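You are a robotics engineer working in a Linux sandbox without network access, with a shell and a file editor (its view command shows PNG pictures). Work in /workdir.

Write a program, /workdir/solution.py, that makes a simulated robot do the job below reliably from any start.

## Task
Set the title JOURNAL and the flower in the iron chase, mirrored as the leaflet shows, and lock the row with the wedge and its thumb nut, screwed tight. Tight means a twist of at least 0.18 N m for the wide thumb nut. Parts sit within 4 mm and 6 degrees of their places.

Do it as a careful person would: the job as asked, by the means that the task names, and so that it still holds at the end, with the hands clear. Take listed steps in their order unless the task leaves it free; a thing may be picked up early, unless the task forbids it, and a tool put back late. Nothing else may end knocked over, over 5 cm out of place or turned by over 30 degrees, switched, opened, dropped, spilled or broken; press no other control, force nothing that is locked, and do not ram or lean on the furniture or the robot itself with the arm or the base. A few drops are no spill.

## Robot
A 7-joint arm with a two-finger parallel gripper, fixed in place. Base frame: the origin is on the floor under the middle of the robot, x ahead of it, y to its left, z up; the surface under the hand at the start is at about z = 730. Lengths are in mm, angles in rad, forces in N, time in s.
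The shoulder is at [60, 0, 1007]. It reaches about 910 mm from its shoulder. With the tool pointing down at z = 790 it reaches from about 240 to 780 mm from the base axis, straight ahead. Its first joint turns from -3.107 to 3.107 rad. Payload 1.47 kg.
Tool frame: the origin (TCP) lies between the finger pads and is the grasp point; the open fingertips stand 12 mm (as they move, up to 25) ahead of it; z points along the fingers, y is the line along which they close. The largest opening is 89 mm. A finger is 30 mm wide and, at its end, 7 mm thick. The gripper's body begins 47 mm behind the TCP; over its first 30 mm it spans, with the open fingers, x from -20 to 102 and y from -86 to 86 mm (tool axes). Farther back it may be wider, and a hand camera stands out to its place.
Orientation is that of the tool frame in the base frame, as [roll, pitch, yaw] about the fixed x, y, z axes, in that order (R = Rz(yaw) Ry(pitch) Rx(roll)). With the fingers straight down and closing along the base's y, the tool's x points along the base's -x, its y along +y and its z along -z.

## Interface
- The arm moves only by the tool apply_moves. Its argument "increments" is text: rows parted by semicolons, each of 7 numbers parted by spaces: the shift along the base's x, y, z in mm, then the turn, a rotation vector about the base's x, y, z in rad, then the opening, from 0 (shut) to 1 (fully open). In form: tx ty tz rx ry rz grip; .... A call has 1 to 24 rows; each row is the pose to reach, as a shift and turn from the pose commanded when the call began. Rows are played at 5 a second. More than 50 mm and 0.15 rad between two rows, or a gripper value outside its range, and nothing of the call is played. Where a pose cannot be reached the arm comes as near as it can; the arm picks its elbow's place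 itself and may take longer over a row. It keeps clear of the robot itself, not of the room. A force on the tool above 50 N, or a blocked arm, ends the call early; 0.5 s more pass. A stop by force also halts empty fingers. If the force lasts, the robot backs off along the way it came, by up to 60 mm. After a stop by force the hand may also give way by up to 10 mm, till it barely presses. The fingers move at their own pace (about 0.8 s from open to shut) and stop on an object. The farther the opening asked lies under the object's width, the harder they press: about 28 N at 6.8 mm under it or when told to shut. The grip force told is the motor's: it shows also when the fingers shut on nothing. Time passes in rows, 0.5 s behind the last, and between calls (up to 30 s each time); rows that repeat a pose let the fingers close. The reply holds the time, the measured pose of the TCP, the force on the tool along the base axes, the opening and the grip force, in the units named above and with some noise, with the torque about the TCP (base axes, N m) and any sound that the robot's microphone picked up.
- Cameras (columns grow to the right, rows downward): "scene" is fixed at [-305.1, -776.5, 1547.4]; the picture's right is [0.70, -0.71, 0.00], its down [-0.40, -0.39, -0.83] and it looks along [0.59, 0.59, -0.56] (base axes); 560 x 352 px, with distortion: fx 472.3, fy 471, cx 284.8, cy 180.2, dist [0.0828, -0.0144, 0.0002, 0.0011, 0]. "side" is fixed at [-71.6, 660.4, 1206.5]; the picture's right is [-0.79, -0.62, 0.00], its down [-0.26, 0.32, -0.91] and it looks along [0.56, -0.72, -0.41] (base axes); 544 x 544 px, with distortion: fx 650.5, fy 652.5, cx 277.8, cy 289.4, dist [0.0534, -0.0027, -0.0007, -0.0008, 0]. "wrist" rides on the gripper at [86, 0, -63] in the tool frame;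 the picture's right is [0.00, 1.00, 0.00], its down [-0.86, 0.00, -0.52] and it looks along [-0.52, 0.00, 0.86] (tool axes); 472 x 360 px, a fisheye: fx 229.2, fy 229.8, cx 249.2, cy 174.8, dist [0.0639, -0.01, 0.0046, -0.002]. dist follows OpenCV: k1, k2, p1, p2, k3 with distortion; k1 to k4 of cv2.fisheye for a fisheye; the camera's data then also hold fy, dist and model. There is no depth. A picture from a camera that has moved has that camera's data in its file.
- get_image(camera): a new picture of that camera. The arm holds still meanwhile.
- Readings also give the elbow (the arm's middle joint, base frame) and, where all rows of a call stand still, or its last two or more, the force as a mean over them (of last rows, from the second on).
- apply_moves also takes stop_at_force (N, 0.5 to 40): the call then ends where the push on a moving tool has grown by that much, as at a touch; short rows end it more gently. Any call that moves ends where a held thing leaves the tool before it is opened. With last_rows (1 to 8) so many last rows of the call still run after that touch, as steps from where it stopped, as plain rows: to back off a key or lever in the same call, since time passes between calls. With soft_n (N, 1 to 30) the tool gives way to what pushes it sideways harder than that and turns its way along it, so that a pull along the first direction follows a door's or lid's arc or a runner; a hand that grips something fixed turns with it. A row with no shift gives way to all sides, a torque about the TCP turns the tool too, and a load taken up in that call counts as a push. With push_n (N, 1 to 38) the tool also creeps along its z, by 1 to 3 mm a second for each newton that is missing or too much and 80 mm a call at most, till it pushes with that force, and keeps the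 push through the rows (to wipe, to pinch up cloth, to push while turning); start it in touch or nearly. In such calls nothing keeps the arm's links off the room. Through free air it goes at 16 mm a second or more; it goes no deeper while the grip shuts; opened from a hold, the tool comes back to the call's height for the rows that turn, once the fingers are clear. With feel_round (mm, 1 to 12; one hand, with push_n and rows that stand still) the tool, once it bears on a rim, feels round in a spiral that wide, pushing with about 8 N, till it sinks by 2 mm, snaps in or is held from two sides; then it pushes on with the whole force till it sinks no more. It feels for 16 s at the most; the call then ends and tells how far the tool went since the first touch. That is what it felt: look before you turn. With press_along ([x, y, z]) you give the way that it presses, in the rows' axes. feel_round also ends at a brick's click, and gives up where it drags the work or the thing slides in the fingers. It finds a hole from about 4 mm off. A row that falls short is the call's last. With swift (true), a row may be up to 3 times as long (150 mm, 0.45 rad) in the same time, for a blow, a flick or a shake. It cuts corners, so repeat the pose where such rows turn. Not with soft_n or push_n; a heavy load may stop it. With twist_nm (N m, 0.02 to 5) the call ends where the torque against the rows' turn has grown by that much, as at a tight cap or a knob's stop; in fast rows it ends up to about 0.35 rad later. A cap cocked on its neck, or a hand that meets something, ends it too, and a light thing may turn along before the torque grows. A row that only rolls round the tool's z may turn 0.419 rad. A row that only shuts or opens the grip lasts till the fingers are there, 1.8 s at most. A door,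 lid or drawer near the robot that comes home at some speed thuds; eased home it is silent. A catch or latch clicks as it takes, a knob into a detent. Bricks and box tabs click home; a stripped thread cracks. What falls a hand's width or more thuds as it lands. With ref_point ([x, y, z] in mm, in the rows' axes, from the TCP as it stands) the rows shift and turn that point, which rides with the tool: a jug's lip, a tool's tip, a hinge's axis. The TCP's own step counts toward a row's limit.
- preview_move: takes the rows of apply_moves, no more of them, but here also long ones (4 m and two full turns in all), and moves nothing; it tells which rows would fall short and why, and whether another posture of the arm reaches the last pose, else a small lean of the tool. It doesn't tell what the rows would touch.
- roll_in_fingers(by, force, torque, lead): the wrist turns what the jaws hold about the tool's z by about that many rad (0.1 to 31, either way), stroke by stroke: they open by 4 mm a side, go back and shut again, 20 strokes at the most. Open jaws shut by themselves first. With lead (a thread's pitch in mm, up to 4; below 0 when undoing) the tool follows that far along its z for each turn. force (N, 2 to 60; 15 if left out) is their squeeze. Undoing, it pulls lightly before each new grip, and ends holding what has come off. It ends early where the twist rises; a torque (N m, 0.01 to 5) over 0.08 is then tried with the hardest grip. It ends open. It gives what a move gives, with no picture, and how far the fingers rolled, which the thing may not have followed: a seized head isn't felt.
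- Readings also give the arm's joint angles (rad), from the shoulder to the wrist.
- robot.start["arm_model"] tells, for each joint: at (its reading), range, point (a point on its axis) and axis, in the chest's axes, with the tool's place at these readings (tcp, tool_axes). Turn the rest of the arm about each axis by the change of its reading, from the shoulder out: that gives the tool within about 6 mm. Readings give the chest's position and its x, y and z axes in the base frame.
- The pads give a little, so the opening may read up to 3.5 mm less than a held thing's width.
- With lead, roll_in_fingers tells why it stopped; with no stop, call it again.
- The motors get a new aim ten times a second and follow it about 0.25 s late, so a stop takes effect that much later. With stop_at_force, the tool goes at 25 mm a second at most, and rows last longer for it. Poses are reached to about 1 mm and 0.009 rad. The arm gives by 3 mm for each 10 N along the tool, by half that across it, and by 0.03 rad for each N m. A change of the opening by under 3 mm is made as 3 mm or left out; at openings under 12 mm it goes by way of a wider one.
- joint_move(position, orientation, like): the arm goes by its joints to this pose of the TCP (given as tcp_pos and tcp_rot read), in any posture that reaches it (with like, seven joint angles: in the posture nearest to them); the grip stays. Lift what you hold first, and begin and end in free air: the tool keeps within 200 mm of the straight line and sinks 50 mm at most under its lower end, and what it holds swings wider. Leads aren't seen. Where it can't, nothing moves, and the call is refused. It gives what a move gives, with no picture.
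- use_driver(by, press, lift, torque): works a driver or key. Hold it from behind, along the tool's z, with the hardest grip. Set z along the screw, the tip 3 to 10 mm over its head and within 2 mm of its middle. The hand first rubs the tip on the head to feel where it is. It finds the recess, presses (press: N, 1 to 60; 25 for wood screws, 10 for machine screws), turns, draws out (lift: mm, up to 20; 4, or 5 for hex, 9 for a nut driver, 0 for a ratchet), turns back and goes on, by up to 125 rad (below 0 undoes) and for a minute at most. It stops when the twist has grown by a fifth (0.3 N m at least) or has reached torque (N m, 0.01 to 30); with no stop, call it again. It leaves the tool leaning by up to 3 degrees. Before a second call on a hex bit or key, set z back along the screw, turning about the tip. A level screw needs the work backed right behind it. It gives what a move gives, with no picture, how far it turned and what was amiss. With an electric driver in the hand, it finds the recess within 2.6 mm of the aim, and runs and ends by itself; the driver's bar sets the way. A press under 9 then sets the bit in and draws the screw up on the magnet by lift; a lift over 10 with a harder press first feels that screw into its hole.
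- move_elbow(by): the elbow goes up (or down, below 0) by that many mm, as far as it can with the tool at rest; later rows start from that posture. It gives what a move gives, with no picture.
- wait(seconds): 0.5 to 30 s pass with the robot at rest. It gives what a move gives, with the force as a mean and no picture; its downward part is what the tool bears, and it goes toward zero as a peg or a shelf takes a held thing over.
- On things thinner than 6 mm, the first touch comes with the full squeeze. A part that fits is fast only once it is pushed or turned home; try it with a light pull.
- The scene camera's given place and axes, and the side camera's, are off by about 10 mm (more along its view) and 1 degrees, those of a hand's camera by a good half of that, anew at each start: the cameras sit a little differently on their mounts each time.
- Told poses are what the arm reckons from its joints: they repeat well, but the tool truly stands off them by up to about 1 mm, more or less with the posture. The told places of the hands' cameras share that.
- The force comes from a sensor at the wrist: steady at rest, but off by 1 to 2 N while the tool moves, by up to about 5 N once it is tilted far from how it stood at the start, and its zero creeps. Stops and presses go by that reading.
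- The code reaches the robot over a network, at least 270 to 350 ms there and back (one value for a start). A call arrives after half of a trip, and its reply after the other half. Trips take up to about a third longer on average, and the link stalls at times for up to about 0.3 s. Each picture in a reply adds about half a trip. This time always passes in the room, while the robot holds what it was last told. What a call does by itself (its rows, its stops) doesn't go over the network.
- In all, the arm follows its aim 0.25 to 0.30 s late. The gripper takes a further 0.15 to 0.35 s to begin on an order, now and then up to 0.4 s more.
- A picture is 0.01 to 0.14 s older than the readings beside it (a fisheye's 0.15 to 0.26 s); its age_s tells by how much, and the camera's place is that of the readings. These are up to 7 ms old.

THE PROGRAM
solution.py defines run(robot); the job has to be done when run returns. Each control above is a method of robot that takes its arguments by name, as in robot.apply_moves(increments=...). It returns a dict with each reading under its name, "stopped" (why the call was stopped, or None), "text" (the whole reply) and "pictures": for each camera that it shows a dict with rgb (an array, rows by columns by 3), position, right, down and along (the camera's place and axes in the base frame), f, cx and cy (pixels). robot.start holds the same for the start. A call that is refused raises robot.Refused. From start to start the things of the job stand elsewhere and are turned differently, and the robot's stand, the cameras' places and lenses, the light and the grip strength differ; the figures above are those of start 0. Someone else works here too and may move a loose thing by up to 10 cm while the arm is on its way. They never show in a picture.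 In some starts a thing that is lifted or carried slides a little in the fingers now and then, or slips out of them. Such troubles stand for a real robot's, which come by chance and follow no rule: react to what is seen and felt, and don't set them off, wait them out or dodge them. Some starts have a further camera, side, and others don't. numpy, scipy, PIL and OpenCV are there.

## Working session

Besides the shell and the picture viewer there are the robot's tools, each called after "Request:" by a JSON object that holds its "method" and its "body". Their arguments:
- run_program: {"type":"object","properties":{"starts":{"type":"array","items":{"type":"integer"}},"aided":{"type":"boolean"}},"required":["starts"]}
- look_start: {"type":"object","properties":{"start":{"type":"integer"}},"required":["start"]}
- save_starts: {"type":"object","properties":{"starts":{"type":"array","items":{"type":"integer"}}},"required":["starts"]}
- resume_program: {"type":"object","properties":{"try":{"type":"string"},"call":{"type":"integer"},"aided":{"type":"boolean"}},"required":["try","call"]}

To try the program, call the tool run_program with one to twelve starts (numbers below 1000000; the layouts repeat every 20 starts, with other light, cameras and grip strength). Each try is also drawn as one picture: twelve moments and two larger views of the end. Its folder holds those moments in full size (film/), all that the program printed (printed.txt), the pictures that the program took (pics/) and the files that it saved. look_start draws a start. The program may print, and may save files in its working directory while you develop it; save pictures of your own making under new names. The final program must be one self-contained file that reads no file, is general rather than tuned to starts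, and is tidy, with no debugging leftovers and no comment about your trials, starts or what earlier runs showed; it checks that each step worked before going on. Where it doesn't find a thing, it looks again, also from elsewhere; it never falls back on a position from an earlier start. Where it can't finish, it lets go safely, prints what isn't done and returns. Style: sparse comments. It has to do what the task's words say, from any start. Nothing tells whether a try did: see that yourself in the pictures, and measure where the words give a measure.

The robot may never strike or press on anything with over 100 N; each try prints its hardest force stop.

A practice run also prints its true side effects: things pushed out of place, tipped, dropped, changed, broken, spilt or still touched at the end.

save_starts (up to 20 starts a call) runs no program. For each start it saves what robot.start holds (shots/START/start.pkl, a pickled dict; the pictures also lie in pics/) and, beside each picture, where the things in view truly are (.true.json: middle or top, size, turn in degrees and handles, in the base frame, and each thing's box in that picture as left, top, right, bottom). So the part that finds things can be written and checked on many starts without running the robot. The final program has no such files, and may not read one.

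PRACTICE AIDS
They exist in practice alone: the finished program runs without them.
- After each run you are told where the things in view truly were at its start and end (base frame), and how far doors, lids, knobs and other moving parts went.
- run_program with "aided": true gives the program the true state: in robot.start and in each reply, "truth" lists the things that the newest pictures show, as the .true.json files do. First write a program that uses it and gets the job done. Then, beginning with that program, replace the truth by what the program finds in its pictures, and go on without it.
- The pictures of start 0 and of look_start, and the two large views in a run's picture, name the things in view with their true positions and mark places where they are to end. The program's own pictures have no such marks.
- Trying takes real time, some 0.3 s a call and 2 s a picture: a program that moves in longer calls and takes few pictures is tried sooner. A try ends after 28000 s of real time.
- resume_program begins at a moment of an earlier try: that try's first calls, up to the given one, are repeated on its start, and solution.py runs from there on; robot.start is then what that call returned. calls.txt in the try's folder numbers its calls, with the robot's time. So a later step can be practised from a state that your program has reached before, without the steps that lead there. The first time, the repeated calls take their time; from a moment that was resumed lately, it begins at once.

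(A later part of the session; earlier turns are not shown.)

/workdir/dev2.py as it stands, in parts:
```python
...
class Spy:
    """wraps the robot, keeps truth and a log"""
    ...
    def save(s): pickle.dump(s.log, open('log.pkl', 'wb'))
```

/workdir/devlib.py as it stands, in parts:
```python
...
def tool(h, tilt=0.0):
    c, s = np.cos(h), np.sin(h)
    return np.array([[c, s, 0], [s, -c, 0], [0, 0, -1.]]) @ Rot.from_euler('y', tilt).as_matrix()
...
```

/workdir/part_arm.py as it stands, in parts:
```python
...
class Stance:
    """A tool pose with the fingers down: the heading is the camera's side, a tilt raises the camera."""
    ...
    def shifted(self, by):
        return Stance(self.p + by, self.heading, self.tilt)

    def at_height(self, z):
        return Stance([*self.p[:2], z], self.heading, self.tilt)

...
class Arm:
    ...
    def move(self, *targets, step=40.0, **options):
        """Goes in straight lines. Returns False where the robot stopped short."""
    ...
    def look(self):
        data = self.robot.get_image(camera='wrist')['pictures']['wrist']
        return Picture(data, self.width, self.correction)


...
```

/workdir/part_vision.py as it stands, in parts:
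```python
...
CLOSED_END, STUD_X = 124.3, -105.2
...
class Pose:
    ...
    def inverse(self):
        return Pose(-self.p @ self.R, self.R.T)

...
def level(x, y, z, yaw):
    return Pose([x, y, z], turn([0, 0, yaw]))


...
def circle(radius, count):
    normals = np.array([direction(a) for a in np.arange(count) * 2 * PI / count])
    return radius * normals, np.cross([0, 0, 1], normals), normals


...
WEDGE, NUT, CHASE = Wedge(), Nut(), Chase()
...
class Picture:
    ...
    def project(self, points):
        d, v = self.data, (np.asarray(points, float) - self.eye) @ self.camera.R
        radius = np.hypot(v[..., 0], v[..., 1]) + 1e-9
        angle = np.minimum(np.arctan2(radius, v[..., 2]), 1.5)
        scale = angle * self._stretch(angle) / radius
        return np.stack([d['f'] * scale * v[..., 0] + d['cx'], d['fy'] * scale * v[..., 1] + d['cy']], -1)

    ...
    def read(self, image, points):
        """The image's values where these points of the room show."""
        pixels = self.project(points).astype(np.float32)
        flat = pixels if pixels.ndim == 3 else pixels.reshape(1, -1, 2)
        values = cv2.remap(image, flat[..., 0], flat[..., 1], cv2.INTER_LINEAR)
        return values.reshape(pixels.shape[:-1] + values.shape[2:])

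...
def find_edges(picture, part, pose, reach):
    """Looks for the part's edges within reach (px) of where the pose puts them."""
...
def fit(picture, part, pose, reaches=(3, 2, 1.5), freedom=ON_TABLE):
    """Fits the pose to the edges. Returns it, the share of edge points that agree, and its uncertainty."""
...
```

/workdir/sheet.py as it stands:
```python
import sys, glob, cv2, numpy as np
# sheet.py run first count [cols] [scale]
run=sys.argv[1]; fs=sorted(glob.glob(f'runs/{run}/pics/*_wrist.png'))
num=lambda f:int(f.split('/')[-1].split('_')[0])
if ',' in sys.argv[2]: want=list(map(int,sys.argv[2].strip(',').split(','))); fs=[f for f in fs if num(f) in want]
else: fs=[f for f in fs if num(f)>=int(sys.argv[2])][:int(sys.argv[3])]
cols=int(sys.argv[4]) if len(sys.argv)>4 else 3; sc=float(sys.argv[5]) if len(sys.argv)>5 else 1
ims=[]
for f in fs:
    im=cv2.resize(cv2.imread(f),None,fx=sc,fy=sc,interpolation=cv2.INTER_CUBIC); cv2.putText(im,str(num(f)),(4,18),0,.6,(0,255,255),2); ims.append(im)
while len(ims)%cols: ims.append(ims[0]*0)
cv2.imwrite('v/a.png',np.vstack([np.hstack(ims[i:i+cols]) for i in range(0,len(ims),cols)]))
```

Request:
{"method": "run_program", "body": {"starts": [10], "aided": true}}

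```text
start 10: the program ran to its end; ended at 116 s after 68 calls; force stops 0; side effects: ty wedge is still touched; picture: runs/008_start10/film.png
truly, at the start (base frame, mm): iron type chase middle [442.0, 16.0, 744.0], turned -29.0 degrees; letter j block middle [538.0, -364.0, 746.0], turned -82.0 degrees; letter o block middle [504.0, 224.0, 746.0], turned -99.0 degrees; letter u block middle [387.0, -261.0, 746.0], turned -83.0 degrees; letter r block middle [514.0, 339.0, 746.0], turned -97.0 degrees; letter n block middle [527.0, -248.0, 746.0], turned -81.0 degrees; letter a block middle [457.0, -255.0, 746.0], turned -82.0 degrees; letter l block middle [445.0, 345.0, 746.0], turned -99.0 degrees; flower ornament block middle [434.0, 230.0, 746.0], turned -93.0 degrees; dark wooden wedge middle [371.0, 310.0, 740.0], turned -95.0 degrees; wide thumb nut middle [397.0, -359.0, 739.0], turned -85.0 degrees; letter t block middle [532.0, -306.0, 746.0], turned -81.0 degrees; red type tray middle [463.0, -312.0, 734.0], turned -85.0 degrees; letter k block middle [468.0, -370.0, 746.0], turned -82.0 degrees; folded blue t-shirt middle [415.0, -585.0, 761.0], turned -89.0 degrees; folded blue t-shirt middle [425.0, -580.0, 740.0], turned -91.0 degrees
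truly, at the end (base frame, mm): iron type chase middle [442.0, 16.0, 744.0], turned -29.0 degrees; letter j block middle [538.0, -364.0, 746.0], turned -82.0 degrees; letter o block middle [540.0, -39.0, 752.0], turned -29.0 degrees; letter u block middle [387.0, -261.0, 746.0], turned -83.0 degrees; letter r block middle [514.0, 339.0, 746.0], turned -97.0 degrees; letter n block middle [527.0, -248.0, 746.0], turned -81.0 degrees; letter a block middle [457.0, -255.0, 746.0], turned -82.0 degrees; letter l block middle [445.0, 345.0, 746.0], turned -99.0 degrees; flower ornament block middle [434.0, 230.0, 746.0], turned -93.0 degrees; dark wooden wedge middle [360.0, 62.0, 750.0], turned -30.0 degrees; wide thumb nut middle [458.0, -305.0, 739.0], turned -85.0 degrees; green type tray middle [440.0, 287.0, 734.0], turned -95.0 degrees; letter e block middle [509.0, 281.0, 746.0], turned -97.0 degrees; typesetting leaflet middle [724.0, 45.0, 863.0], turned -90.0 degrees; red type tray middle [463.0, -312.0, 734.0], turned -85.0 degrees; letter t block middle [532.0, -306.0, 746.0], turned -81.0 degrees
, 311.8, 764.7] [3.138, -0.003, 1.485] F [0.0, -0.2, 0.1] T [0.03, 0.0, 0.01] w 30.0 28.1 j7 -0.613  ['mean force: [0.01, -0.12, 0.15]']
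42 up t 74.7 p [371.6, 311.5, 810.2] [3.138, -0.003, 1.484] F [0.0, -0.1, 0.1] T [0.01, 0.0, 0.0] w 30.0 27.6 j7 -0.651  
44 hover t 79.0 p [361.9, 60.3, 794.3] [3.14, -0.002, 2.641] F [0.1, 0.1, 0.2] T [-0.01, 0.01, 0.02] w 30.0 28.1 j7 -2.421  
rel [-104.52   -0.46   45.85] 0.00879711999811366 0.22916666666666666 [2.   1.33 0.   0.   0.   0.01] 0.7192982456140351 [0.34 0.19 0.43 0.   0.01 0.01] inhand [10.5  -0.1  18.73] [10.01 -0.35 18.67]
rel [-105.67   -0.19   46.  ] 0.0025930079384401394 0.4375 [2.   1.45 0.   0.   0.   0.01] 0.7241379310344828 [0.31 0.19 0.42 0.   0.01 0.01] inhand [10.62  0.03 18.69] [10.01 -0.35 18.67]
48 placed 4.8 of 24.0 t 84.0 p [361.8, 61.1, 789.9] [3.14, -0.004, 2.634] F [0.0, 0.0, 0.7] T [-0.02, 0.0, 0.01] w 30.0 27.8 j7 -2.414 stopped in row 8: the force on the tool changed by as much as was asked; the commanded pose now lies on the row's line, as far along as the tool got 
nut [ 395.66 -357.24  744.  ] 0.14545454545454545
57 down t 97.6 p [394.8, -357.2, 761.7] [3.14, 0.0, 1.655] F [0.1, 0.0, 0.2] T [0.0, 0.03, -0.01] w 47.6 0.0 j7 -2.735  
58 grip t 100.0 p [394.7, -357.2, 761.8] [3.14, 0.0, 1.655] F [0.2, 0.1, 0.2] T [-0.01, 0.03, -0.01] w 0.0 20.8 j7 -2.735  ['mean force: [0.11, 0.0, 0.22]']
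59 up t 101.7 p [394.4, -357.6, 807.0] [3.14, 0.002, 1.655] F [0.0, -0.3, 0.0] T [0.04, 0.01, 0.0] w 0.0 21.0 j7 -2.67  
61 hover t 106.3 p [353.6, 66.1, 792.1] [3.14, -0.002, 2.627] F [0.0, 0.0, 0.4] T [0.0, 0.0, 0.0] w 0.0 20.7 j7 -2.386  
rel [-104.41   -0.15   43.93] 0.0013836407933515097 0.5949367088607594 [2.   0.56 0.   0.   0.   0.01] 0.0 [3.   1.   0.5  0.   0.02 0.02] inhand [-0.06 -0.12 18.3 ] [-0.06 -0.12 18.3 ]
rel [-104.31    0.02   43.93] 0.000134459713261329 0.6125 [2.   0.61 0.   0.   0.   0.01] 0.0 [3.   1.   0.5  0.   0.02 0.02] inhand [-0.06 -0.12 18.3 ] [-0.06 -0.12 18.3 ]
65 placed 9.1 of 11.9 t 112.6 p [353.3, 66.5, 783.2] [3.14, -0.002, 2.627] F [0.1, 0.1, 0.7] T [-0.01, 0.04, 0.0] w 0.0 21.0 j7 -2.388 stopped in row 14: the force on the tool changed by as much as was asked; the commanded pose now lies on the row's line, as far along as the tool got 
67 roll t 115.6 p [353.4, 66.5, 783.2] [3.14, -0.002, 2.627] F [0.1, 0.1, 0.5] T [0.0, 0.03, 0.0] w 0.0 20.6 j7 -2.388 the jaws are shut, and hold nothing ['mean force: [0.07, 0.12, 0.61]', 'fingers rolled: 0.0', 'strokes: 0']
```

```bash
cd /workdir && cut -c1-330 runs/008_start10/printed.txt | head -16; ls runs/008_start10/pics | grep png | tr '\n' ' '; python3 sheet.py 008_start10 46 9
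```

```text
every row is in reach
chase [441.07  16.49 730.  ] -0.5128572659890192 1.0
O [505.25 223.45 756.  ] 0.9385964912280702
15 down t 26.9 p [505.0, 222.9, 773.2] [-3.141, 0.002, 1.418] F [0.1, 0.2, 0.1] T [-0.02, 0.01, 0.01] w 48.0 0.0 j7 -1.025  
16 grip t 29.0 p [505.0, 222.9, 773.4] [-3.141, 0.002, 1.418] F [0.1, 0.0, 0.3] T [-0.01, 0.02, 0.01] w 30.0 28.2 j7 -1.025  ['mean force: [0.07, 0.08, 0.31]']
17 up t 30.7 p [504.2, 222.9, 818.0] [-3.141, 0.002, 1.418] F [0.0, 0.2, -0.2] T [-0.03, 0.01, 0.0] w 30.0 27.6 j7 -1.002  
19 hover t 35.3 p [528.5, -32.1, 797.7] [3.138, 0.0, 2.63] F [0.2, 0.1, 0.0] T [-0.01, 0.03, 0.0] w 30.0 27.4 j7 -2.772  
rel [97.95  0.33 50.24] -0.0038417089315106196 0.43902439024390244 [0.48 0.2  0.   0.   0.   0.  ] 0.4631578947368421 [0.49 0.19 0.46 0.   0.02 0.02] inhand [ 0.27  0.26 17.11] [ 0.25 -0.64 17.33]
rel [97.77 -0.55 50.22] -0.002234247657030585 0.5308641975308642 [0.48 0.22 0.   0.   0.   0.  ] 0.4421052631578947 [0.49 0.19 0.46 0.   0.02 0.02] inhand [ 0.44  0.25 17.11] [ 0.25 -0.64 17.33]
23 placed 18.0 of 18.2 t 43.8 p [530.6, -33.5, 779.5] [3.14, 0.0, 2.63] F [0.0, -0.1, 0.3] T [0.0, 0.0, 0.0] w 30.0 28.1 j7 -2.787 stopped in row 24: the force on the tool changed by as much as was asked; the commanded pose now lies on the row's line, as far along as the tool got 
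29 behind t 53.5 p [505.2, -19.1, 768.3] [3.14, 0.0, 2.63] F [0.0, 0.0, 0.2] T [0.02, 0.0, 0.01] w 0.0 22.3 j7 -2.751  
31 pushed [81.18 -0.   38.1 ] t 58.2 p [516.0, -25.1, 768.1] [3.138, 0.0, 2.63] F [-0.4, 0.2, 0.1] T [0.01, 0.01, -0.01] w 0.0 22.0 j7 -2.765 stopped in row 16: the force on the tool changed by as much as was asked; the commanded pose now lies on the row's line, as far along as the tool got 
chase moved [-0.1   0.21  0.  ]
J at [116.1    0.23  32.  ] 0.0
wedge [373.24 321.71 746.  ] 0.84
40 down t 71.2 p [372.2, 312.0, 764.5] [-3.14, 0.002, 1.483] F [0.0, 0.0, 0.3] T [-0.01, 0.01, 0.01] w 48.0 0.0 j7 -0.614  
000_scene.png 000_side.png 000_wrist.png 004_wrist.png 006_wrist.png 010_wrist.png 013_wrist.png 017_wrist.png 026_wrist.png 028_wrist.png 031_wrist.png 034_wrist.png 038_wrist.png 041_wrist.png 044_wrist.png 048_wrist.png 057_wrist.png 059_wrist.png 062_wrist.png 065_wrist.png 069_wrist.png 078_wrist.png 080_wrist.png 083_wrist.png 085_wrist.png 
```

View /workdir/v/a.png

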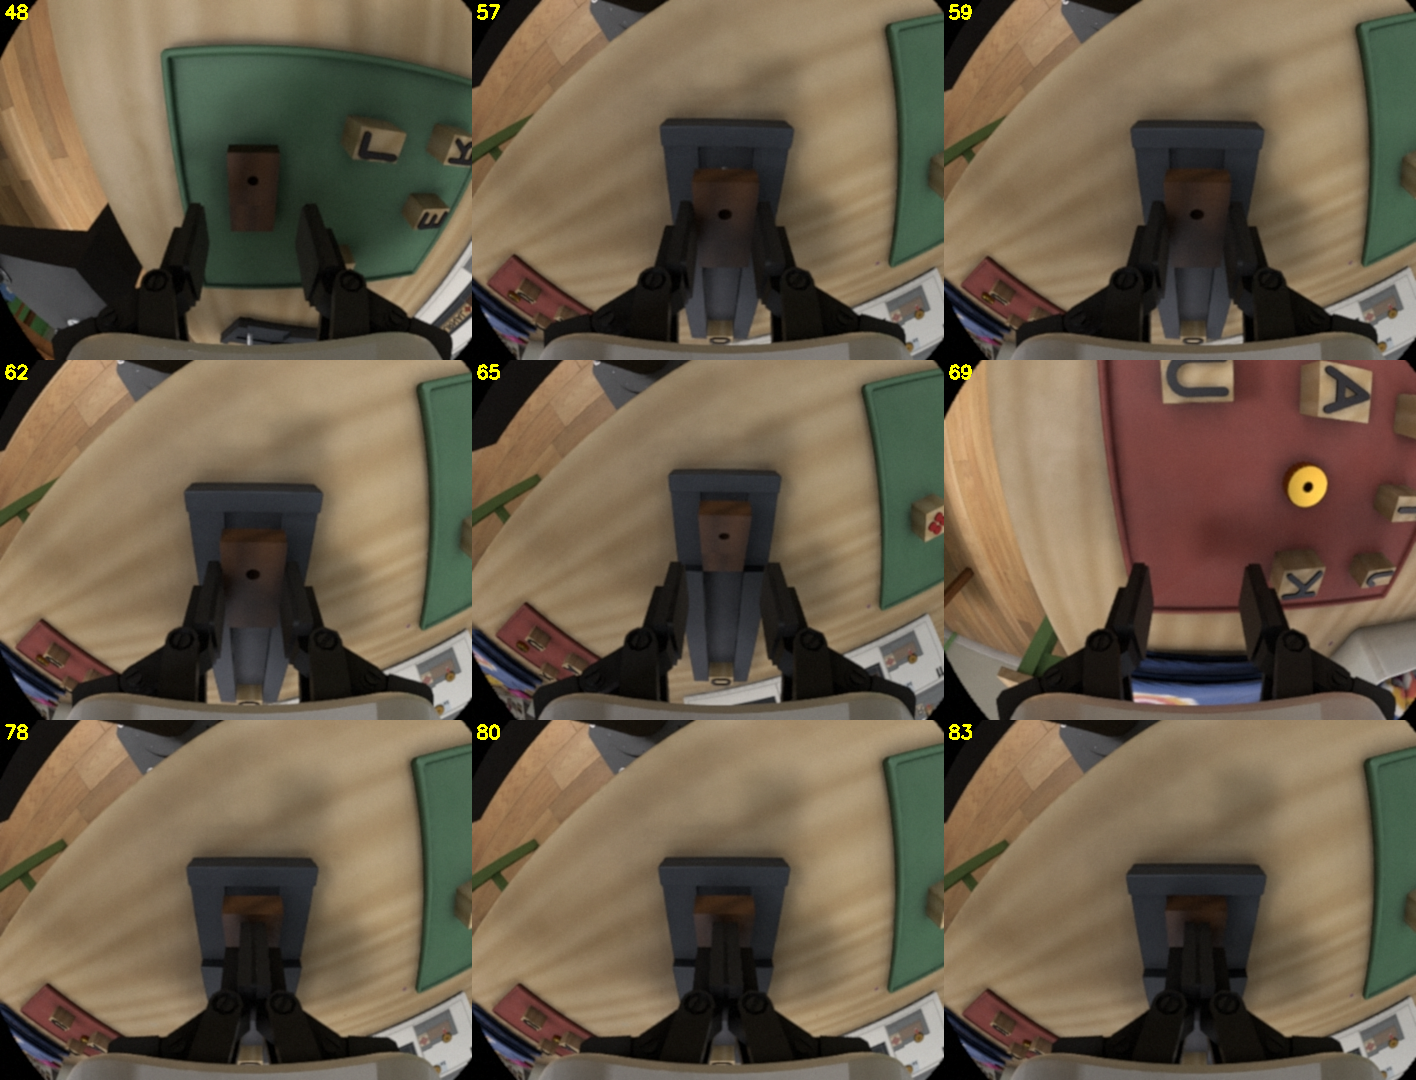

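```bash
cd /workdir && cat > ov.py <<'EOF'
from part_vision import *
import pickle
np.set_printoptions(precision=2,suppress=True,linewidth=170)
def canvas(p,sc=3,gain=1.):
    return cv2.resize(np.clip(255*(p.rgb[...,::-1]/255)**(1/gain),0,255).astype(np.uint8),None,fx=sc,fy=sc,interpolation=cv2.INTER_CUBIC)
def dots(im,px,col,sc=3,r=1):
    for q in px: cv2.circle(im,(int((q[0]+.5)*sc*16-8),int((q[1]+.5)*sc*16-8)),r*16,col,-1,cv2.LINE_AA,4)
def draw(im,p,part,pose,sc=3,reach=1.5):
    pts,tg,out,found=find_edges(p,part,pose,reach)
    if not len(pts): return
    px=p.project(pose(pts)); ok=found&(abs(((px-tg)*out).sum(1))<.8)
    dots(im,px[ok],(0,255,0),sc); dots(im,px[~ok],(0,0,255),sc)
def truth(l,n,z):
    t=l['truth'][n]; return level(*t['centre'][:2],z,np.radians(t['yaw']))
EOF
cat > t7.py <<'EOF'
from ov import *
log=pickle.load(open('runs/008_start10/log.pkl','rb')); corr=np.load('runs/006_start10/corr.npy')[:6]
ims=[]
for i,l in enumerate(log):
    p=Picture(l['pic'],l['gap'],corr)
    if i in (3,5,6,7,8,11,13,14,15,16):
        g=truth(l,'chase',730)
        for fr in ((10,10,0,0,0,.2),(10,10,2,0,0,.2)):
            c,sh,db=fit(p,CHASE,g,(6,3,1.5,1.5),fr); print(i,l['n'],(g.inverse()@c).p,round(np.degrees((g.inverse()@c).yaw),2),round(sh,2),db*[1,1,1,57,57,57],end=' | ')
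        print()
        if i in (5,13):
            im=canvas(p,2); draw(im,p,CHASE,c,2); ims.append(im[:,200:800])
cv2.imwrite('v/a.png',np.hstack(ims))
EOF
python3 t7.py
```

```text
3 10 [-1.05 -0.03  0.  ] -0.38 1.0 [0.39 0.09 0.   0.   0.   0.07] | 3 10 [ 0.4  -0.03 -1.29] -0.4 1.0 [0.61 0.08 0.42 0.   0.   0.06] | 
5 20 [6.27 0.29 0.  ] -0.17 0.56 [0.52 0.21 0.   0.   0.   0.22] | 5 20 [ 8.03  0.05 -1.46] -0.37 0.96 [0.57 0.1  0.21 0.   0.   0.13] | 
6 22 [-0.07 -0.36  0.  ] 0.22 0.4 [10.    0.18  0.    0.    0.    0.19] | 6 22 [ 0.    0.08 -1.33] -0.36 0.86 [10.    0.13  0.21  0.    0.    0.13] | 
7 24 [-0.55 -0.43  0.  ] 0.31 0.5 [0.33 0.19 0.   0.   0.   0.19] | 7 24 [ 0.95  0.15 -1.2 ] -0.39 1.0 [0.39 0.11 0.16 0.   0.   0.12] | 
8 27 [-0.47 -0.16  0.  ] -0.29 0.69 [0.25 0.19 0.   0.   0.   0.21] | 8 27 [ 0.78  0.07 -1.3 ] -0.37 1.0 [0.35 0.11 0.24 0.   0.   0.12] | 
11 35 [-0.77 -0.08  0.  ] -0.09 0.52 [0.61 0.13 0.   0.   0.   0.12] | 11 35 [ 1.11  0.18 -1.57] -0.41 1.0 [0.69 0.09 0.22 0.   0.   0.08] | 
13 45 [0.38 0.68 0.  ] -0.18 0.7 [0.13 0.72 0.   0.   0.   0.34] | 13 45 [ 0.81  0.41 -1.43] -0.29 1.0 [0.18 0.63 0.4  0.   0.   0.31] | 
14 47 [0.32 0.35 0.  ] -0.32 0.92 [0.13 0.74 0.   0.   0.   0.35] | 14 47 [ 0.7   0.35 -1.24] -0.35 1.0 [0.18 0.65 0.4  0.   0.   0.32] | 
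15 49 [0.35 1.   0.  ] -0.26 0.75 [0.12 0.7  0.   0.   0.   0.34] | 15 49 [ 0.79  0.57 -1.38] -0.31 1.0 [0.17 0.63 0.38 0.   0.   0.31] | 
16 52 [ 0.24 -0.35  0.  ] -0.53 0.74 [0.15 0.29 0.   0.   0.   0.17] | 16 52 [ 0.69  0.05 -1.72] -0.44 1.0 [0.19 0.28 0.46 0.   0.   0.15] | 
```

View /workdir/v/a.png

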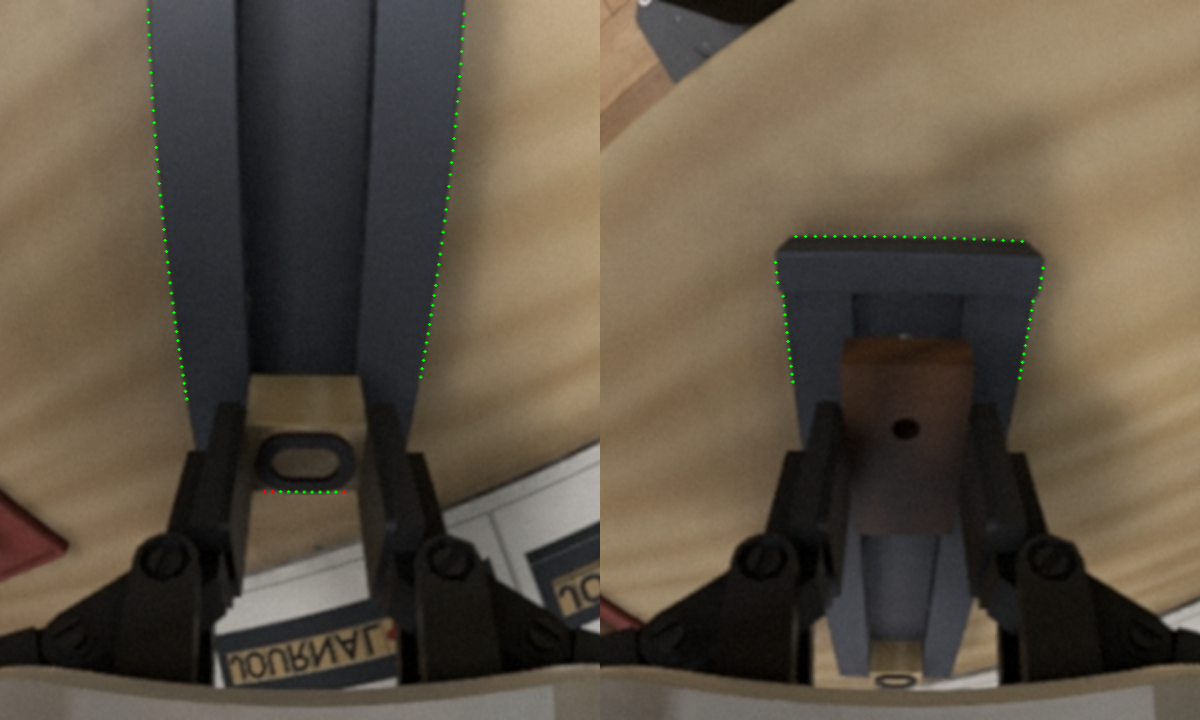

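```bash
cd /workdir && cut -c1-110 runs/008_start10/calls.txt | sed -n 38,50p
cat > solution.py <<'EOF'
import sys; sys.path.insert(0, '/workdir')
from part_arm import *
from dev2 import *
def run(robot):
    r = Spy(robot); a = Arm(r); a.opening = 0
    a.correction = np.load('/workdir/runs/006_start10/corr.npy')[:6]
    try: go(r, a)
    finally: r.save()
def measure(a, part, held, c, z):
    pic = a.look()
    c, sh, db = fit(pic, CHASE, c, (6, 3, 1.5, 1.5), (4, 4, 1.5, 0, 0, .02))
    po, sh2, db2 = fit(pic, part, pic.tool @ held, (3, 2, 1.5), (3, 1, 1.5, 0, 0.005, .01))
    rel = c.inverse() @ po
    print('rel', rel.p - [STUD_X, 0, 0], '%.2f %.2f' % (sh, sh2), 'cz %.2f' % c.p[2], 'inhand', (pic.tool.inverse() @ po).p)
    return c, rel
def go(r, a):
    c = level(442, 16, 729, np.radians(-29.4))
    held = Pose([10, 0, 18.7], np.diag([-1., 1, -1]))
    for k in range(3): a.move(a.aim.shifted([0, 0, (-1) ** k * 1.3]))
    c, rel = measure(a, WEDGE, held, c, 22)
    base = a.aim.shifted(c.R @ [STUD_X - rel.p[0], -rel.p[1], 44 - rel.p[2]] + (a.stance.p - a.aim.p))
    for dx, dy in [(0, 0), (1, 0), (-1, 0), (0, 1), (0, -1), (2, 0), (-2, 0)]:
        s = base.shifted(c.R @ [dx, dy, 0])
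        a.move(s.shifted([0, 0, 2])); a.move(s)
        measure(a, WEDGE, held, c, 22)
        a.move(s.shifted([0, 0, -24]), step=1.05, stop_at_force=4)
        print('  ', dx, dy, 'sank %.1f' % (s.p[2] - a.stance.p[2]), 'off', (a.stance.p - base.p) @ c.R, 'F', a.force @ c.R)
        a.move(a.aim.at_height(s.p[2]), step=3)
EOF
```

```text
38 67.5 s get_image
39 69.1 s apply_moves
40 71.2 s apply_moves
41 73.1 s apply_moves
42 74.7 s apply_moves
43 77.6 s apply_moves
44 79.0 s apply_moves
45 79.4 s get_image
46 80.9 s apply_moves
47 81.3 s get_image
48 84.0 s apply_moves
49 84.5 s get_image
50 86.6 s apply_moves
```

Request:
{"method": "resume_program", "body": {"try": "008_start10", "call": 44, "aided": true}}

```text
start 10: the program ran to its end; ended at 142 s after 39 calls; force stops 0; side effects: ty wedge is still touched; picture: runs/009_start10/film.png
truly, at the start (base frame, mm): iron type chase middle [442.0, 16.0, 744.0], turned -29.0 degrees; letter j block middle [538.0, -364.0, 746.0], turned -82.0 degrees; letter o block middle [504.0, 224.0, 746.0], turned -99.0 degrees; letter u block middle [387.0, -261.0, 746.0], turned -83.0 degrees; letter r block middle [514.0, 339.0, 746.0], turned -97.0 degrees; letter n block middle [527.0, -248.0, 746.0], turned -81.0 degrees; letter a block middle [457.0, -255.0, 746.0], turned -82.0 degrees; letter l block middle [445.0, 345.0, 746.0], turned -99.0 degrees; flower ornament block middle [434.0, 230.0, 746.0], turned -93.0 degrees; dark wooden wedge middle [371.0, 310.0, 740.0], turned -95.0 degrees; wide thumb nut middle [397.0, -359.0, 739.0], turned -85.0 degrees; letter t block middle [532.0, -306.0, 746.0], turned -81.0 degrees; red type tray middle [463.0, -312.0, 734.0], turned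 -85.0 degrees; letter k block middle [468.0, -370.0, 746.0], turned -82.0 degrees; folded blue t-shirt middle [415.0, -585.0, 761.0], turned -89.0 degrees; folded blue t-shirt middle [425.0, -580.0, 740.0], turned -91.0 degrees
truly, at the end (base frame, mm): iron type chase middle [442.0, 16.0, 744.0], turned -29.0 degrees; letter j block middle [538.0, -364.0, 746.0], turned -82.0 degrees; letter o block middle [540.0, -39.0, 752.0], turned -29.0 degrees; letter u block middle [387.0, -261.0, 746.0], turned -83.0 degrees; letter r block middle [514.0, 339.0, 746.0], turned -97.0 degrees; letter n block middle [527.0, -248.0, 746.0], turned -81.0 degrees; letter a block middle [457.0, -255.0, 746.0], turned -82.0 degrees; letter l block middle [445.0, 345.0, 746.0], turned -99.0 degrees; flower ornament block middle [434.0, 230.0, 746.0], turned -93.0 degrees; dark wooden wedge middle [359.0, 64.0, 766.0], turned -29.0 degrees; wide thumb nut middle [397.0, -359.0, 739.0], turned -85.0 degrees; green type tray middle [440.0, 287.0, 734.0], turned -95.0 degrees; letter e block middle [509.0, 281.0, 746.0], turned -97.0 degrees; typesetting leaflet middle [724.0, 45.0, 863.0], turned -90.0 degrees; red type tray middle [463.0, -312.0, 734.0], turned -85.0 degrees; letter t block middle [532.0, -306.0, 746.0], turned -81.0 degrees
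rel [ 3.04 -0.76 48.83] 1.00 0.65 cz 728.65 inhand [10.64  0.07 18.41]
rel [-0.82  0.18 43.99] 1.00 0.70 cz 728.67 inhand [10.78  0.19 18.42]
   0 0 sank 16.3 off [  0.15   0.48 -16.27] F [0.22 0.01 0.7 ]
rel [ 0.17 -0.18 44.22] 1.00 0.71 cz 728.43 inhand [10.9   0.17 18.32]
   1 0 sank 1.8 off [ 0.64 -0.39 -1.77] F [-0.04 -0.14  0.6 ]
rel [-0.99  0.44 44.02] 1.00 0.70 cz 728.41 inhand [10.76  0.2  18.43]
   -1 0 sank 16.3 off [ -0.31  -0.12 -16.27] F [0.  0.  0.6]
rel [-1.04  0.65 43.66] 1.00 0.65 cz 728.51 inhand [10.94  0.11 18.19]
   0 1 sank 16.3 off [ -0.3    0.69 -16.27] F [ 0.14 -0.04  0.2 ]
rel [-1.06 -0.17 44.11] 1.00 0.59 cz 728.52 inhand [10.83  0.21 18.24]
   0 -1 sank 16.3 off [ -0.29  -0.57 -16.27] F [0.17 0.1  0.7 ]
rel [ 2.13  0.15 43.52] 1.00 0.74 cz 728.55 inhand [10.54  0.03 18.56]
   2 0 sank 1.5 off [ 2.57  0.47 -1.47] F [ 0.1  -0.17  0.6 ]
rel [-2.72  0.58 44.  ] 1.00 0.63 cz 728.53 inhand [10.81  0.23 18.39]
   -2 0 sank 1.2 off [-2.08  0.38 -1.17] F [ 0.27 -0.08  0.5 ]
```

```bash
cd /workdir && python3 - <<'EOF'
import cv2,numpy as np,glob
def crop(f,x0,y0,x1,y1,s,g=1.6):
    im=cv2.imread(f)[y0:y1,x0:x1]; im=(255*(im/255.)**(1/g)).astype(np.uint8)
    return cv2.resize(im,None,fx=s,fy=s,interpolation=cv2.INTER_CUBIC)
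a=crop('runs/008_start10/pics/065_wrist.png',180,95,320,275,4)
b=crop('runs/008_start10/pics/013_wrist.png',180,0,320,180,4)
cv2.imwrite('v/a.png',np.hstack([a,b]))
EOF
ls runs/005_start0/pics runs/004_start0/pics runs/003_start5/pics | grep png | tr '\n' ' '; cat shots/0/pics/000_side.true.json | head -c 1500
```

```text
000_scene.png 000_side.png 000_wrist.png 002_wrist.png 004_wrist.png 006_wrist.png 009_wrist.png 011_wrist.png 014_wrist.png 016_wrist.png 019_wrist.png 023_wrist.png 025_wrist.png 027_wrist.png 031_wrist.png 033_wrist.png 037_wrist.png 039_wrist.png 043_wrist.png 045_wrist.png 049_wrist.png 051_wrist.png 055_wrist.png 057_wrist.png 061_wrist.png 063_wrist.png 000_scene.png 000_side.png 000_wrist.png 004_wrist.png 006_wrist.png 009_wrist.png 011_wrist.png 014_wrist.png 016_wrist.png 019_wrist.png 021_wrist.png 024_wrist.png 026_wrist.png 030_wrist.png 032_wrist.png 035_wrist.png 037_wrist.png 039_wrist.png 042_wrist.png 044_wrist.png 046_wrist.png 049_wrist.png 051_wrist.png 053_wrist.png 056_wrist.png 060_wrist.png 062_wrist.png 065_wrist.png 067_wrist.png 069_wrist.png 072_wrist.png 074_wrist.png 076_wrist.png 079_wrist.png 081_wrist.png 083_wrist.png 086_wrist.png 088_wrist.png 090_wrist.png 093_wrist.png 095_wrist.png 097_wrist.png 100_wrist.png 102_wrist.png 105_wrist.png 107_wrist.png 109_wrist.png 112_wrist.png 114_wrist.png 117_wrist.png 119_wrist.png 121_wrist.png 123_wrist.png 126_wrist.png 128_wrist.png 130_wrist.png 133_wrist.png 135_wrist.png 137_wrist.png 139_wrist.png 142_wrist.png 144_wrist.png 161_wrist.png 168_wrist.png 174_wrist.png 180_wrist.png 186_wrist.png 191_wrist.png 197_wrist.png 000_scene.png 000_side.png 000_wrist.png 002_wrist.png 004_wrist.png 007_wrist.png 009_wrist.png 012_wrist.png 014_wrist.png 016_wrist.png 019_wrist.png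 021_wrist.png 024_wrist.png 026_wrist.png 028_wrist.png 031_wrist.png 033_wrist.png 036_wrist.png 038_wrist.png 040_wrist.png 043_wrist.png 045_wrist.png 047_wrist.png 050_wrist.png {"time_s": 0.0, "things": [{"name": "iron type chase", "centre": [438.0, -97.0, 744.0], "size": [272.0, 72.0, 29.0], "yaw": -19.0, "tilt": 0, "foot_top_z": [730.0, 759.0], "box": [262, 281, 403, 369]}, {"name": "letter j block", "centre": [466.0, -383.0, 746.0], "size": [17.0, 30.0, 23.0], "yaw": -91.0, "tilt": 0, "foot_top_z": [734.0, 757.0], "box": [390, 252, 409, 268]}, {"name": "letter o block", "centre": [499.0, 226.0, 746.0], "size": [24.0, 30.0, 23.0], "yaw": -89.0, "tilt": 0, "foot_top_z": [734.0, 757.0], "box": [127, 383, 159, 413]}, {"name": "letter u block", "centre": [335.0, -258.0, 746.0], "size": [23.0, 30.0, 23.0], "yaw": -92.0, "tilt": 0, "foot_top_z": [734.0, 757.0], "box": [421, 290, 445, 311]}, {"name": "letter r block", "centre": [489.0, 342.0, 746.0], "size": [22.0, 30.0, 23.0], "yaw": -87.0, "tilt": 0, "foot_top_z": [734.0, 757.0], "box": [52, 430, 88, 464]}, {"name": "letter n block", "centre": [474.0, -267.0, 746.0], "size": [25.0, 30.0, 23.0], "yaw": -90.0, "tilt": 0, "foot_top_z": [734.0, 757.0], "box": [353, 269, 375, 289]}, {"name": "letter a block", "centre": [405.0, -262.0, 746.0], "size": [26.0, 30.0, 23.0], "yaw": -91.0, "tilt": 0, "foot_top_z": [734.0, 757.0], "box": [386, 279, 409, 300]}, {"name": "letter l block", "centre": [419.0, 336.0, 746.0], "size": [19.0, 30.0, 23.0], "yaw": -89.0, "tilt": 0, "foot_top_z": [734.0, 757.0], "box": [97, 452, 131, 487]}, {"name": "flower ornament block", "centre": [429.0, 220.0, 746.0], "size": [28.0, 30.0
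```

View /workdir/v/a.png

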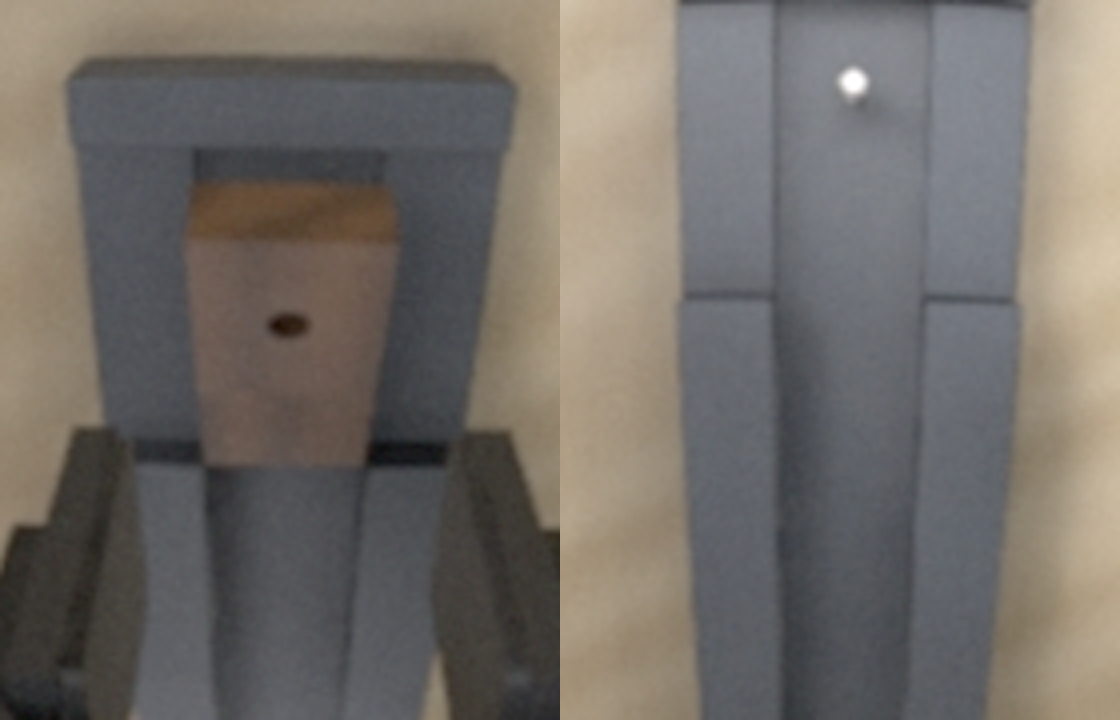

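View /workdir/runs/008_start10/film.png

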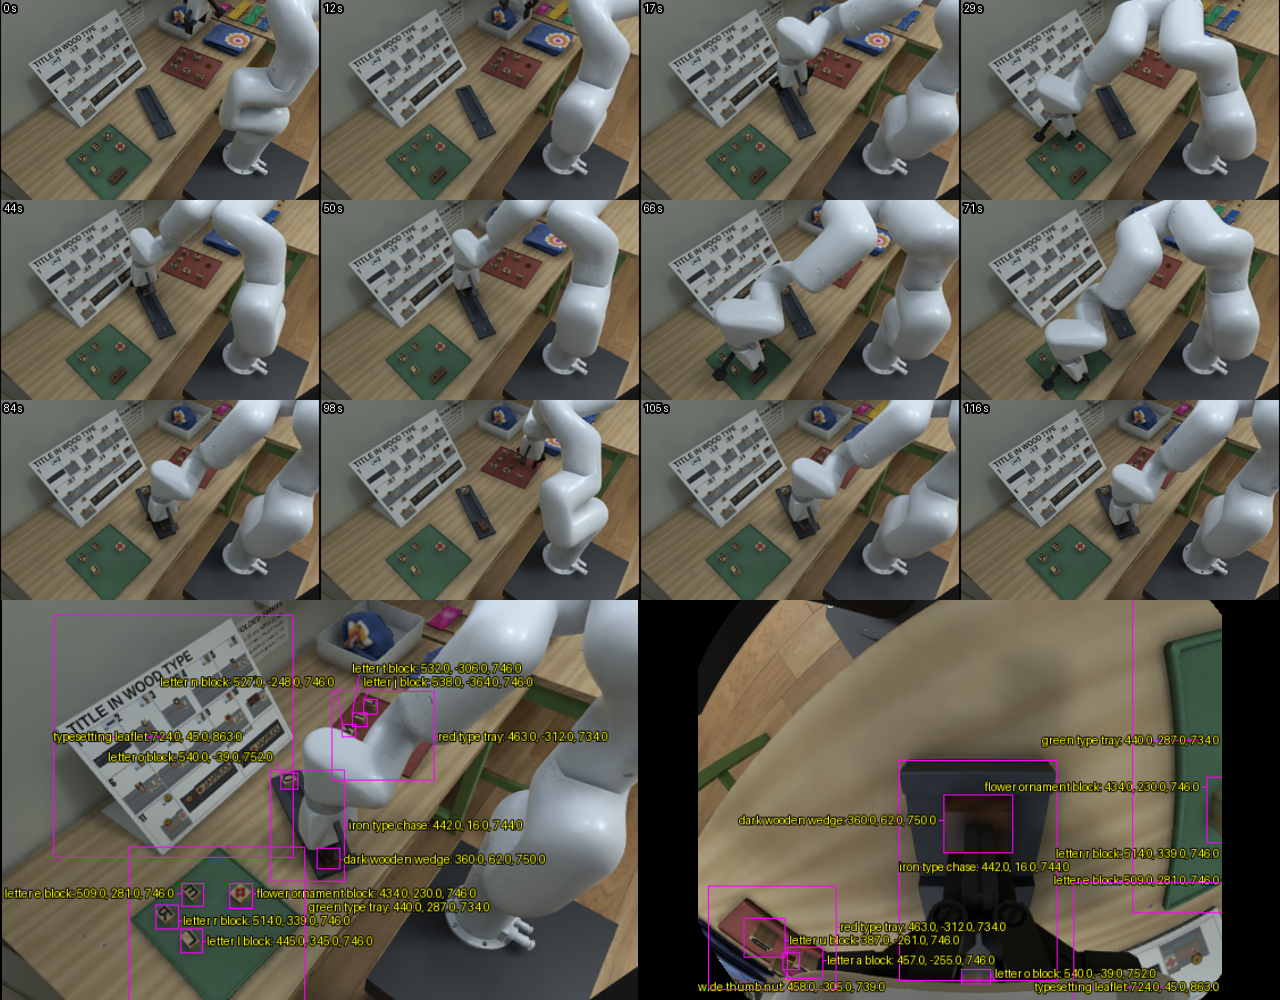

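```bash
cd /workdir && python3 - <<'EOF'
import pickle
log=pickle.load(open('runs/008_start10/log.pkl','rb'))
for l in log[12:]: print(l['n'],l['truth']['wedge'], l['truth']['O']['foot_top_z'])
import cv2,numpy as np,glob
def crop(f,x0,y0,x1,y1,s,g=1.8):
    im=cv2.imread(f)[y0:y1,x0:x1]; im=(255*(im/255.)**(1/g)).astype(np.uint8)
    return cv2.resize(im,None,fx=s,fy=s,interpolation=cv2.INTER_CUBIC)
a=crop('runs/008_start10/pics/078_wrist.png',180,115,320,295,4)
cv2.imwrite('v/b.png',a)
EOF
python3 sheet.py 005_start0 2 24 6 0.55
```

```text
38 {'name': 'dark wooden wedge', 'centre': [371.0, 310.0, 740.0], 'size': [61.0, 30.0, 12.0], 'yaw': -95.0, 'tilt': 0, 'foot_top_z': [734.0, 746.0]} [740.0, 763.0]
45 {'name': 'dark wooden wedge', 'centre': [364.0, 60.0, 770.0], 'size': [61.0, 30.0, 12.0], 'yaw': -29.0, 'tilt': 0, 'foot_top_z': [764.0, 776.0]} [740.0, 763.0]
47 {'name': 'dark wooden wedge', 'centre': [363.0, 61.0, 770.0], 'size': [61.0, 30.0, 12.0], 'yaw': -29.0, 'tilt': 0, 'foot_top_z': [764.0, 776.0]} [740.0, 763.0]
49 {'name': 'dark wooden wedge', 'centre': [363.0, 61.0, 765.0], 'size': [61.0, 30.0, 12.0], 'yaw': -29.0, 'tilt': 0, 'foot_top_z': [759.0, 771.0]} [740.0, 763.0]
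52 {'name': 'dark wooden wedge', 'centre': [361.0, 62.0, 755.0], 'size': [61.0, 30.0, 12.0], 'yaw': -30.0, 'tilt': 20, 'foot_top_z': [739.0, 771.0]} [740.0, 763.0]
55 {'name': 'dark wooden wedge', 'centre': [361.0, 62.0, 755.0], 'size': [61.0, 30.0, 12.0], 'yaw': -30.0, 'tilt': 20, 'foot_top_z': [739.0, 771.0]} [740.0, 763.0]
62 {'name': 'dark wooden wedge', 'centre': [361.0, 62.0, 755.0], 'size': [61.0, 30.0, 12.0], 'yaw': -29.0, 'tilt': 15, 'foot_top_z': [741.0, 769.0]} [740.0, 763.0]
64 {'name': 'dark wooden wedge', 'centre': [361.0, 62.0, 755.0], 'size': [61.0, 30.0, 12.0], 'yaw': -29.0, 'tilt': 15, 'foot_top_z': [741.0, 769.0]} [740.0, 763.0]
66 {'name': 'dark wooden wedge', 'centre': [360.0, 62.0, 750.0], 'size': [61.0, 30.0, 12.0], 'yaw': -30.0, 'tilt': 8, 'foot_top_z': [740.0, 760.0]} [740.0, 763.0]
68 {'name': 'dark wooden wedge', 'centre': [360.0, 62.0, 750.0], 'size': [61.0, 30.0, 12.0], 'yaw': -30.0, 'tilt': 8, 'foot_top_z': [740.0, 760.0]} [740.0, 763.0]
```

View /workdir/v/a.png

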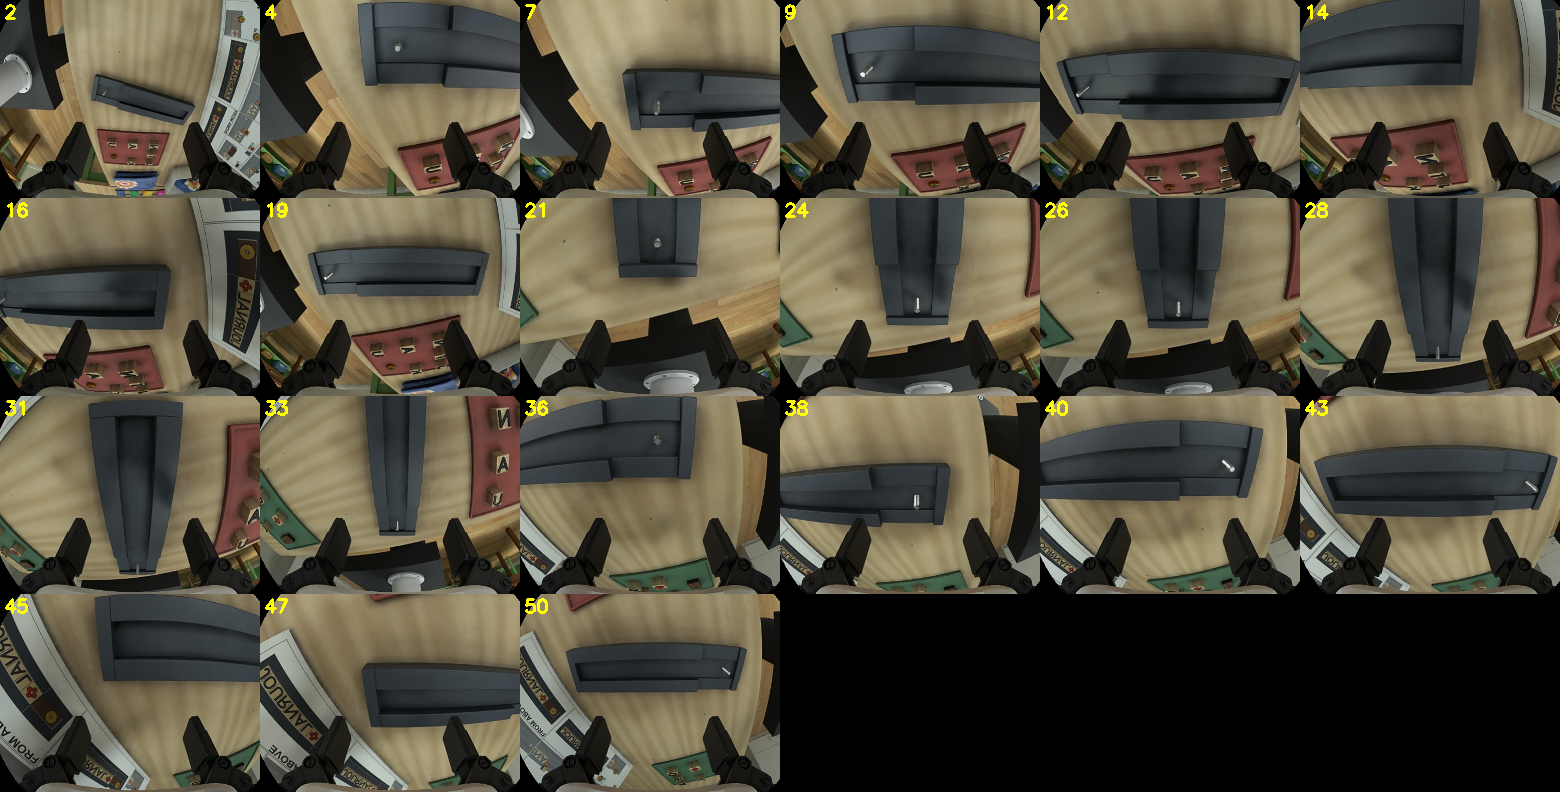

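```bash
cd /workdir && python3 - <<'EOF'
s=open('solution.py').read()
a=s.index("    for dx, dy in")
s=s[:a]+'''    print('yaw', rel.yaw)
    for dx, dy, dh, f in [(0, 0, 0, 4), (0, 0, .018, 4), (0, 0, -.018, 4), (0, 0, 0, 12)]:
        s = base.shifted(c.R @ [dx, dy, 0]); s = Stance(s.p + c.R[:, 1] * 10 * dh, s.heading + dh)
        a.move(s.shifted([0, 0, 2])); a.move(s)
        print(measure(a, WEDGE, held, c, 22)[1].yaw)
        a.move(s.shifted([0, 0, -24]), step=1.05, stop_at_force=f)
        print('  ', dx, dy, dh, 'sank %.1f' % (s.p[2] - a.stance.p[2]), 'off', (a.stance.p - base.p) @ c.R, 'F', a.force @ c.R, np.array(r.last['wrist_torque']) @ c.R)
        print(measure(a, WEDGE, held, c, 22)[1].yaw, r.th['wedge'])
        a.move(a.aim.at_height(s.p[2]), step=3)
'''
open('solution.py','w').write(s)
EOF
```

```text
(no output)
```

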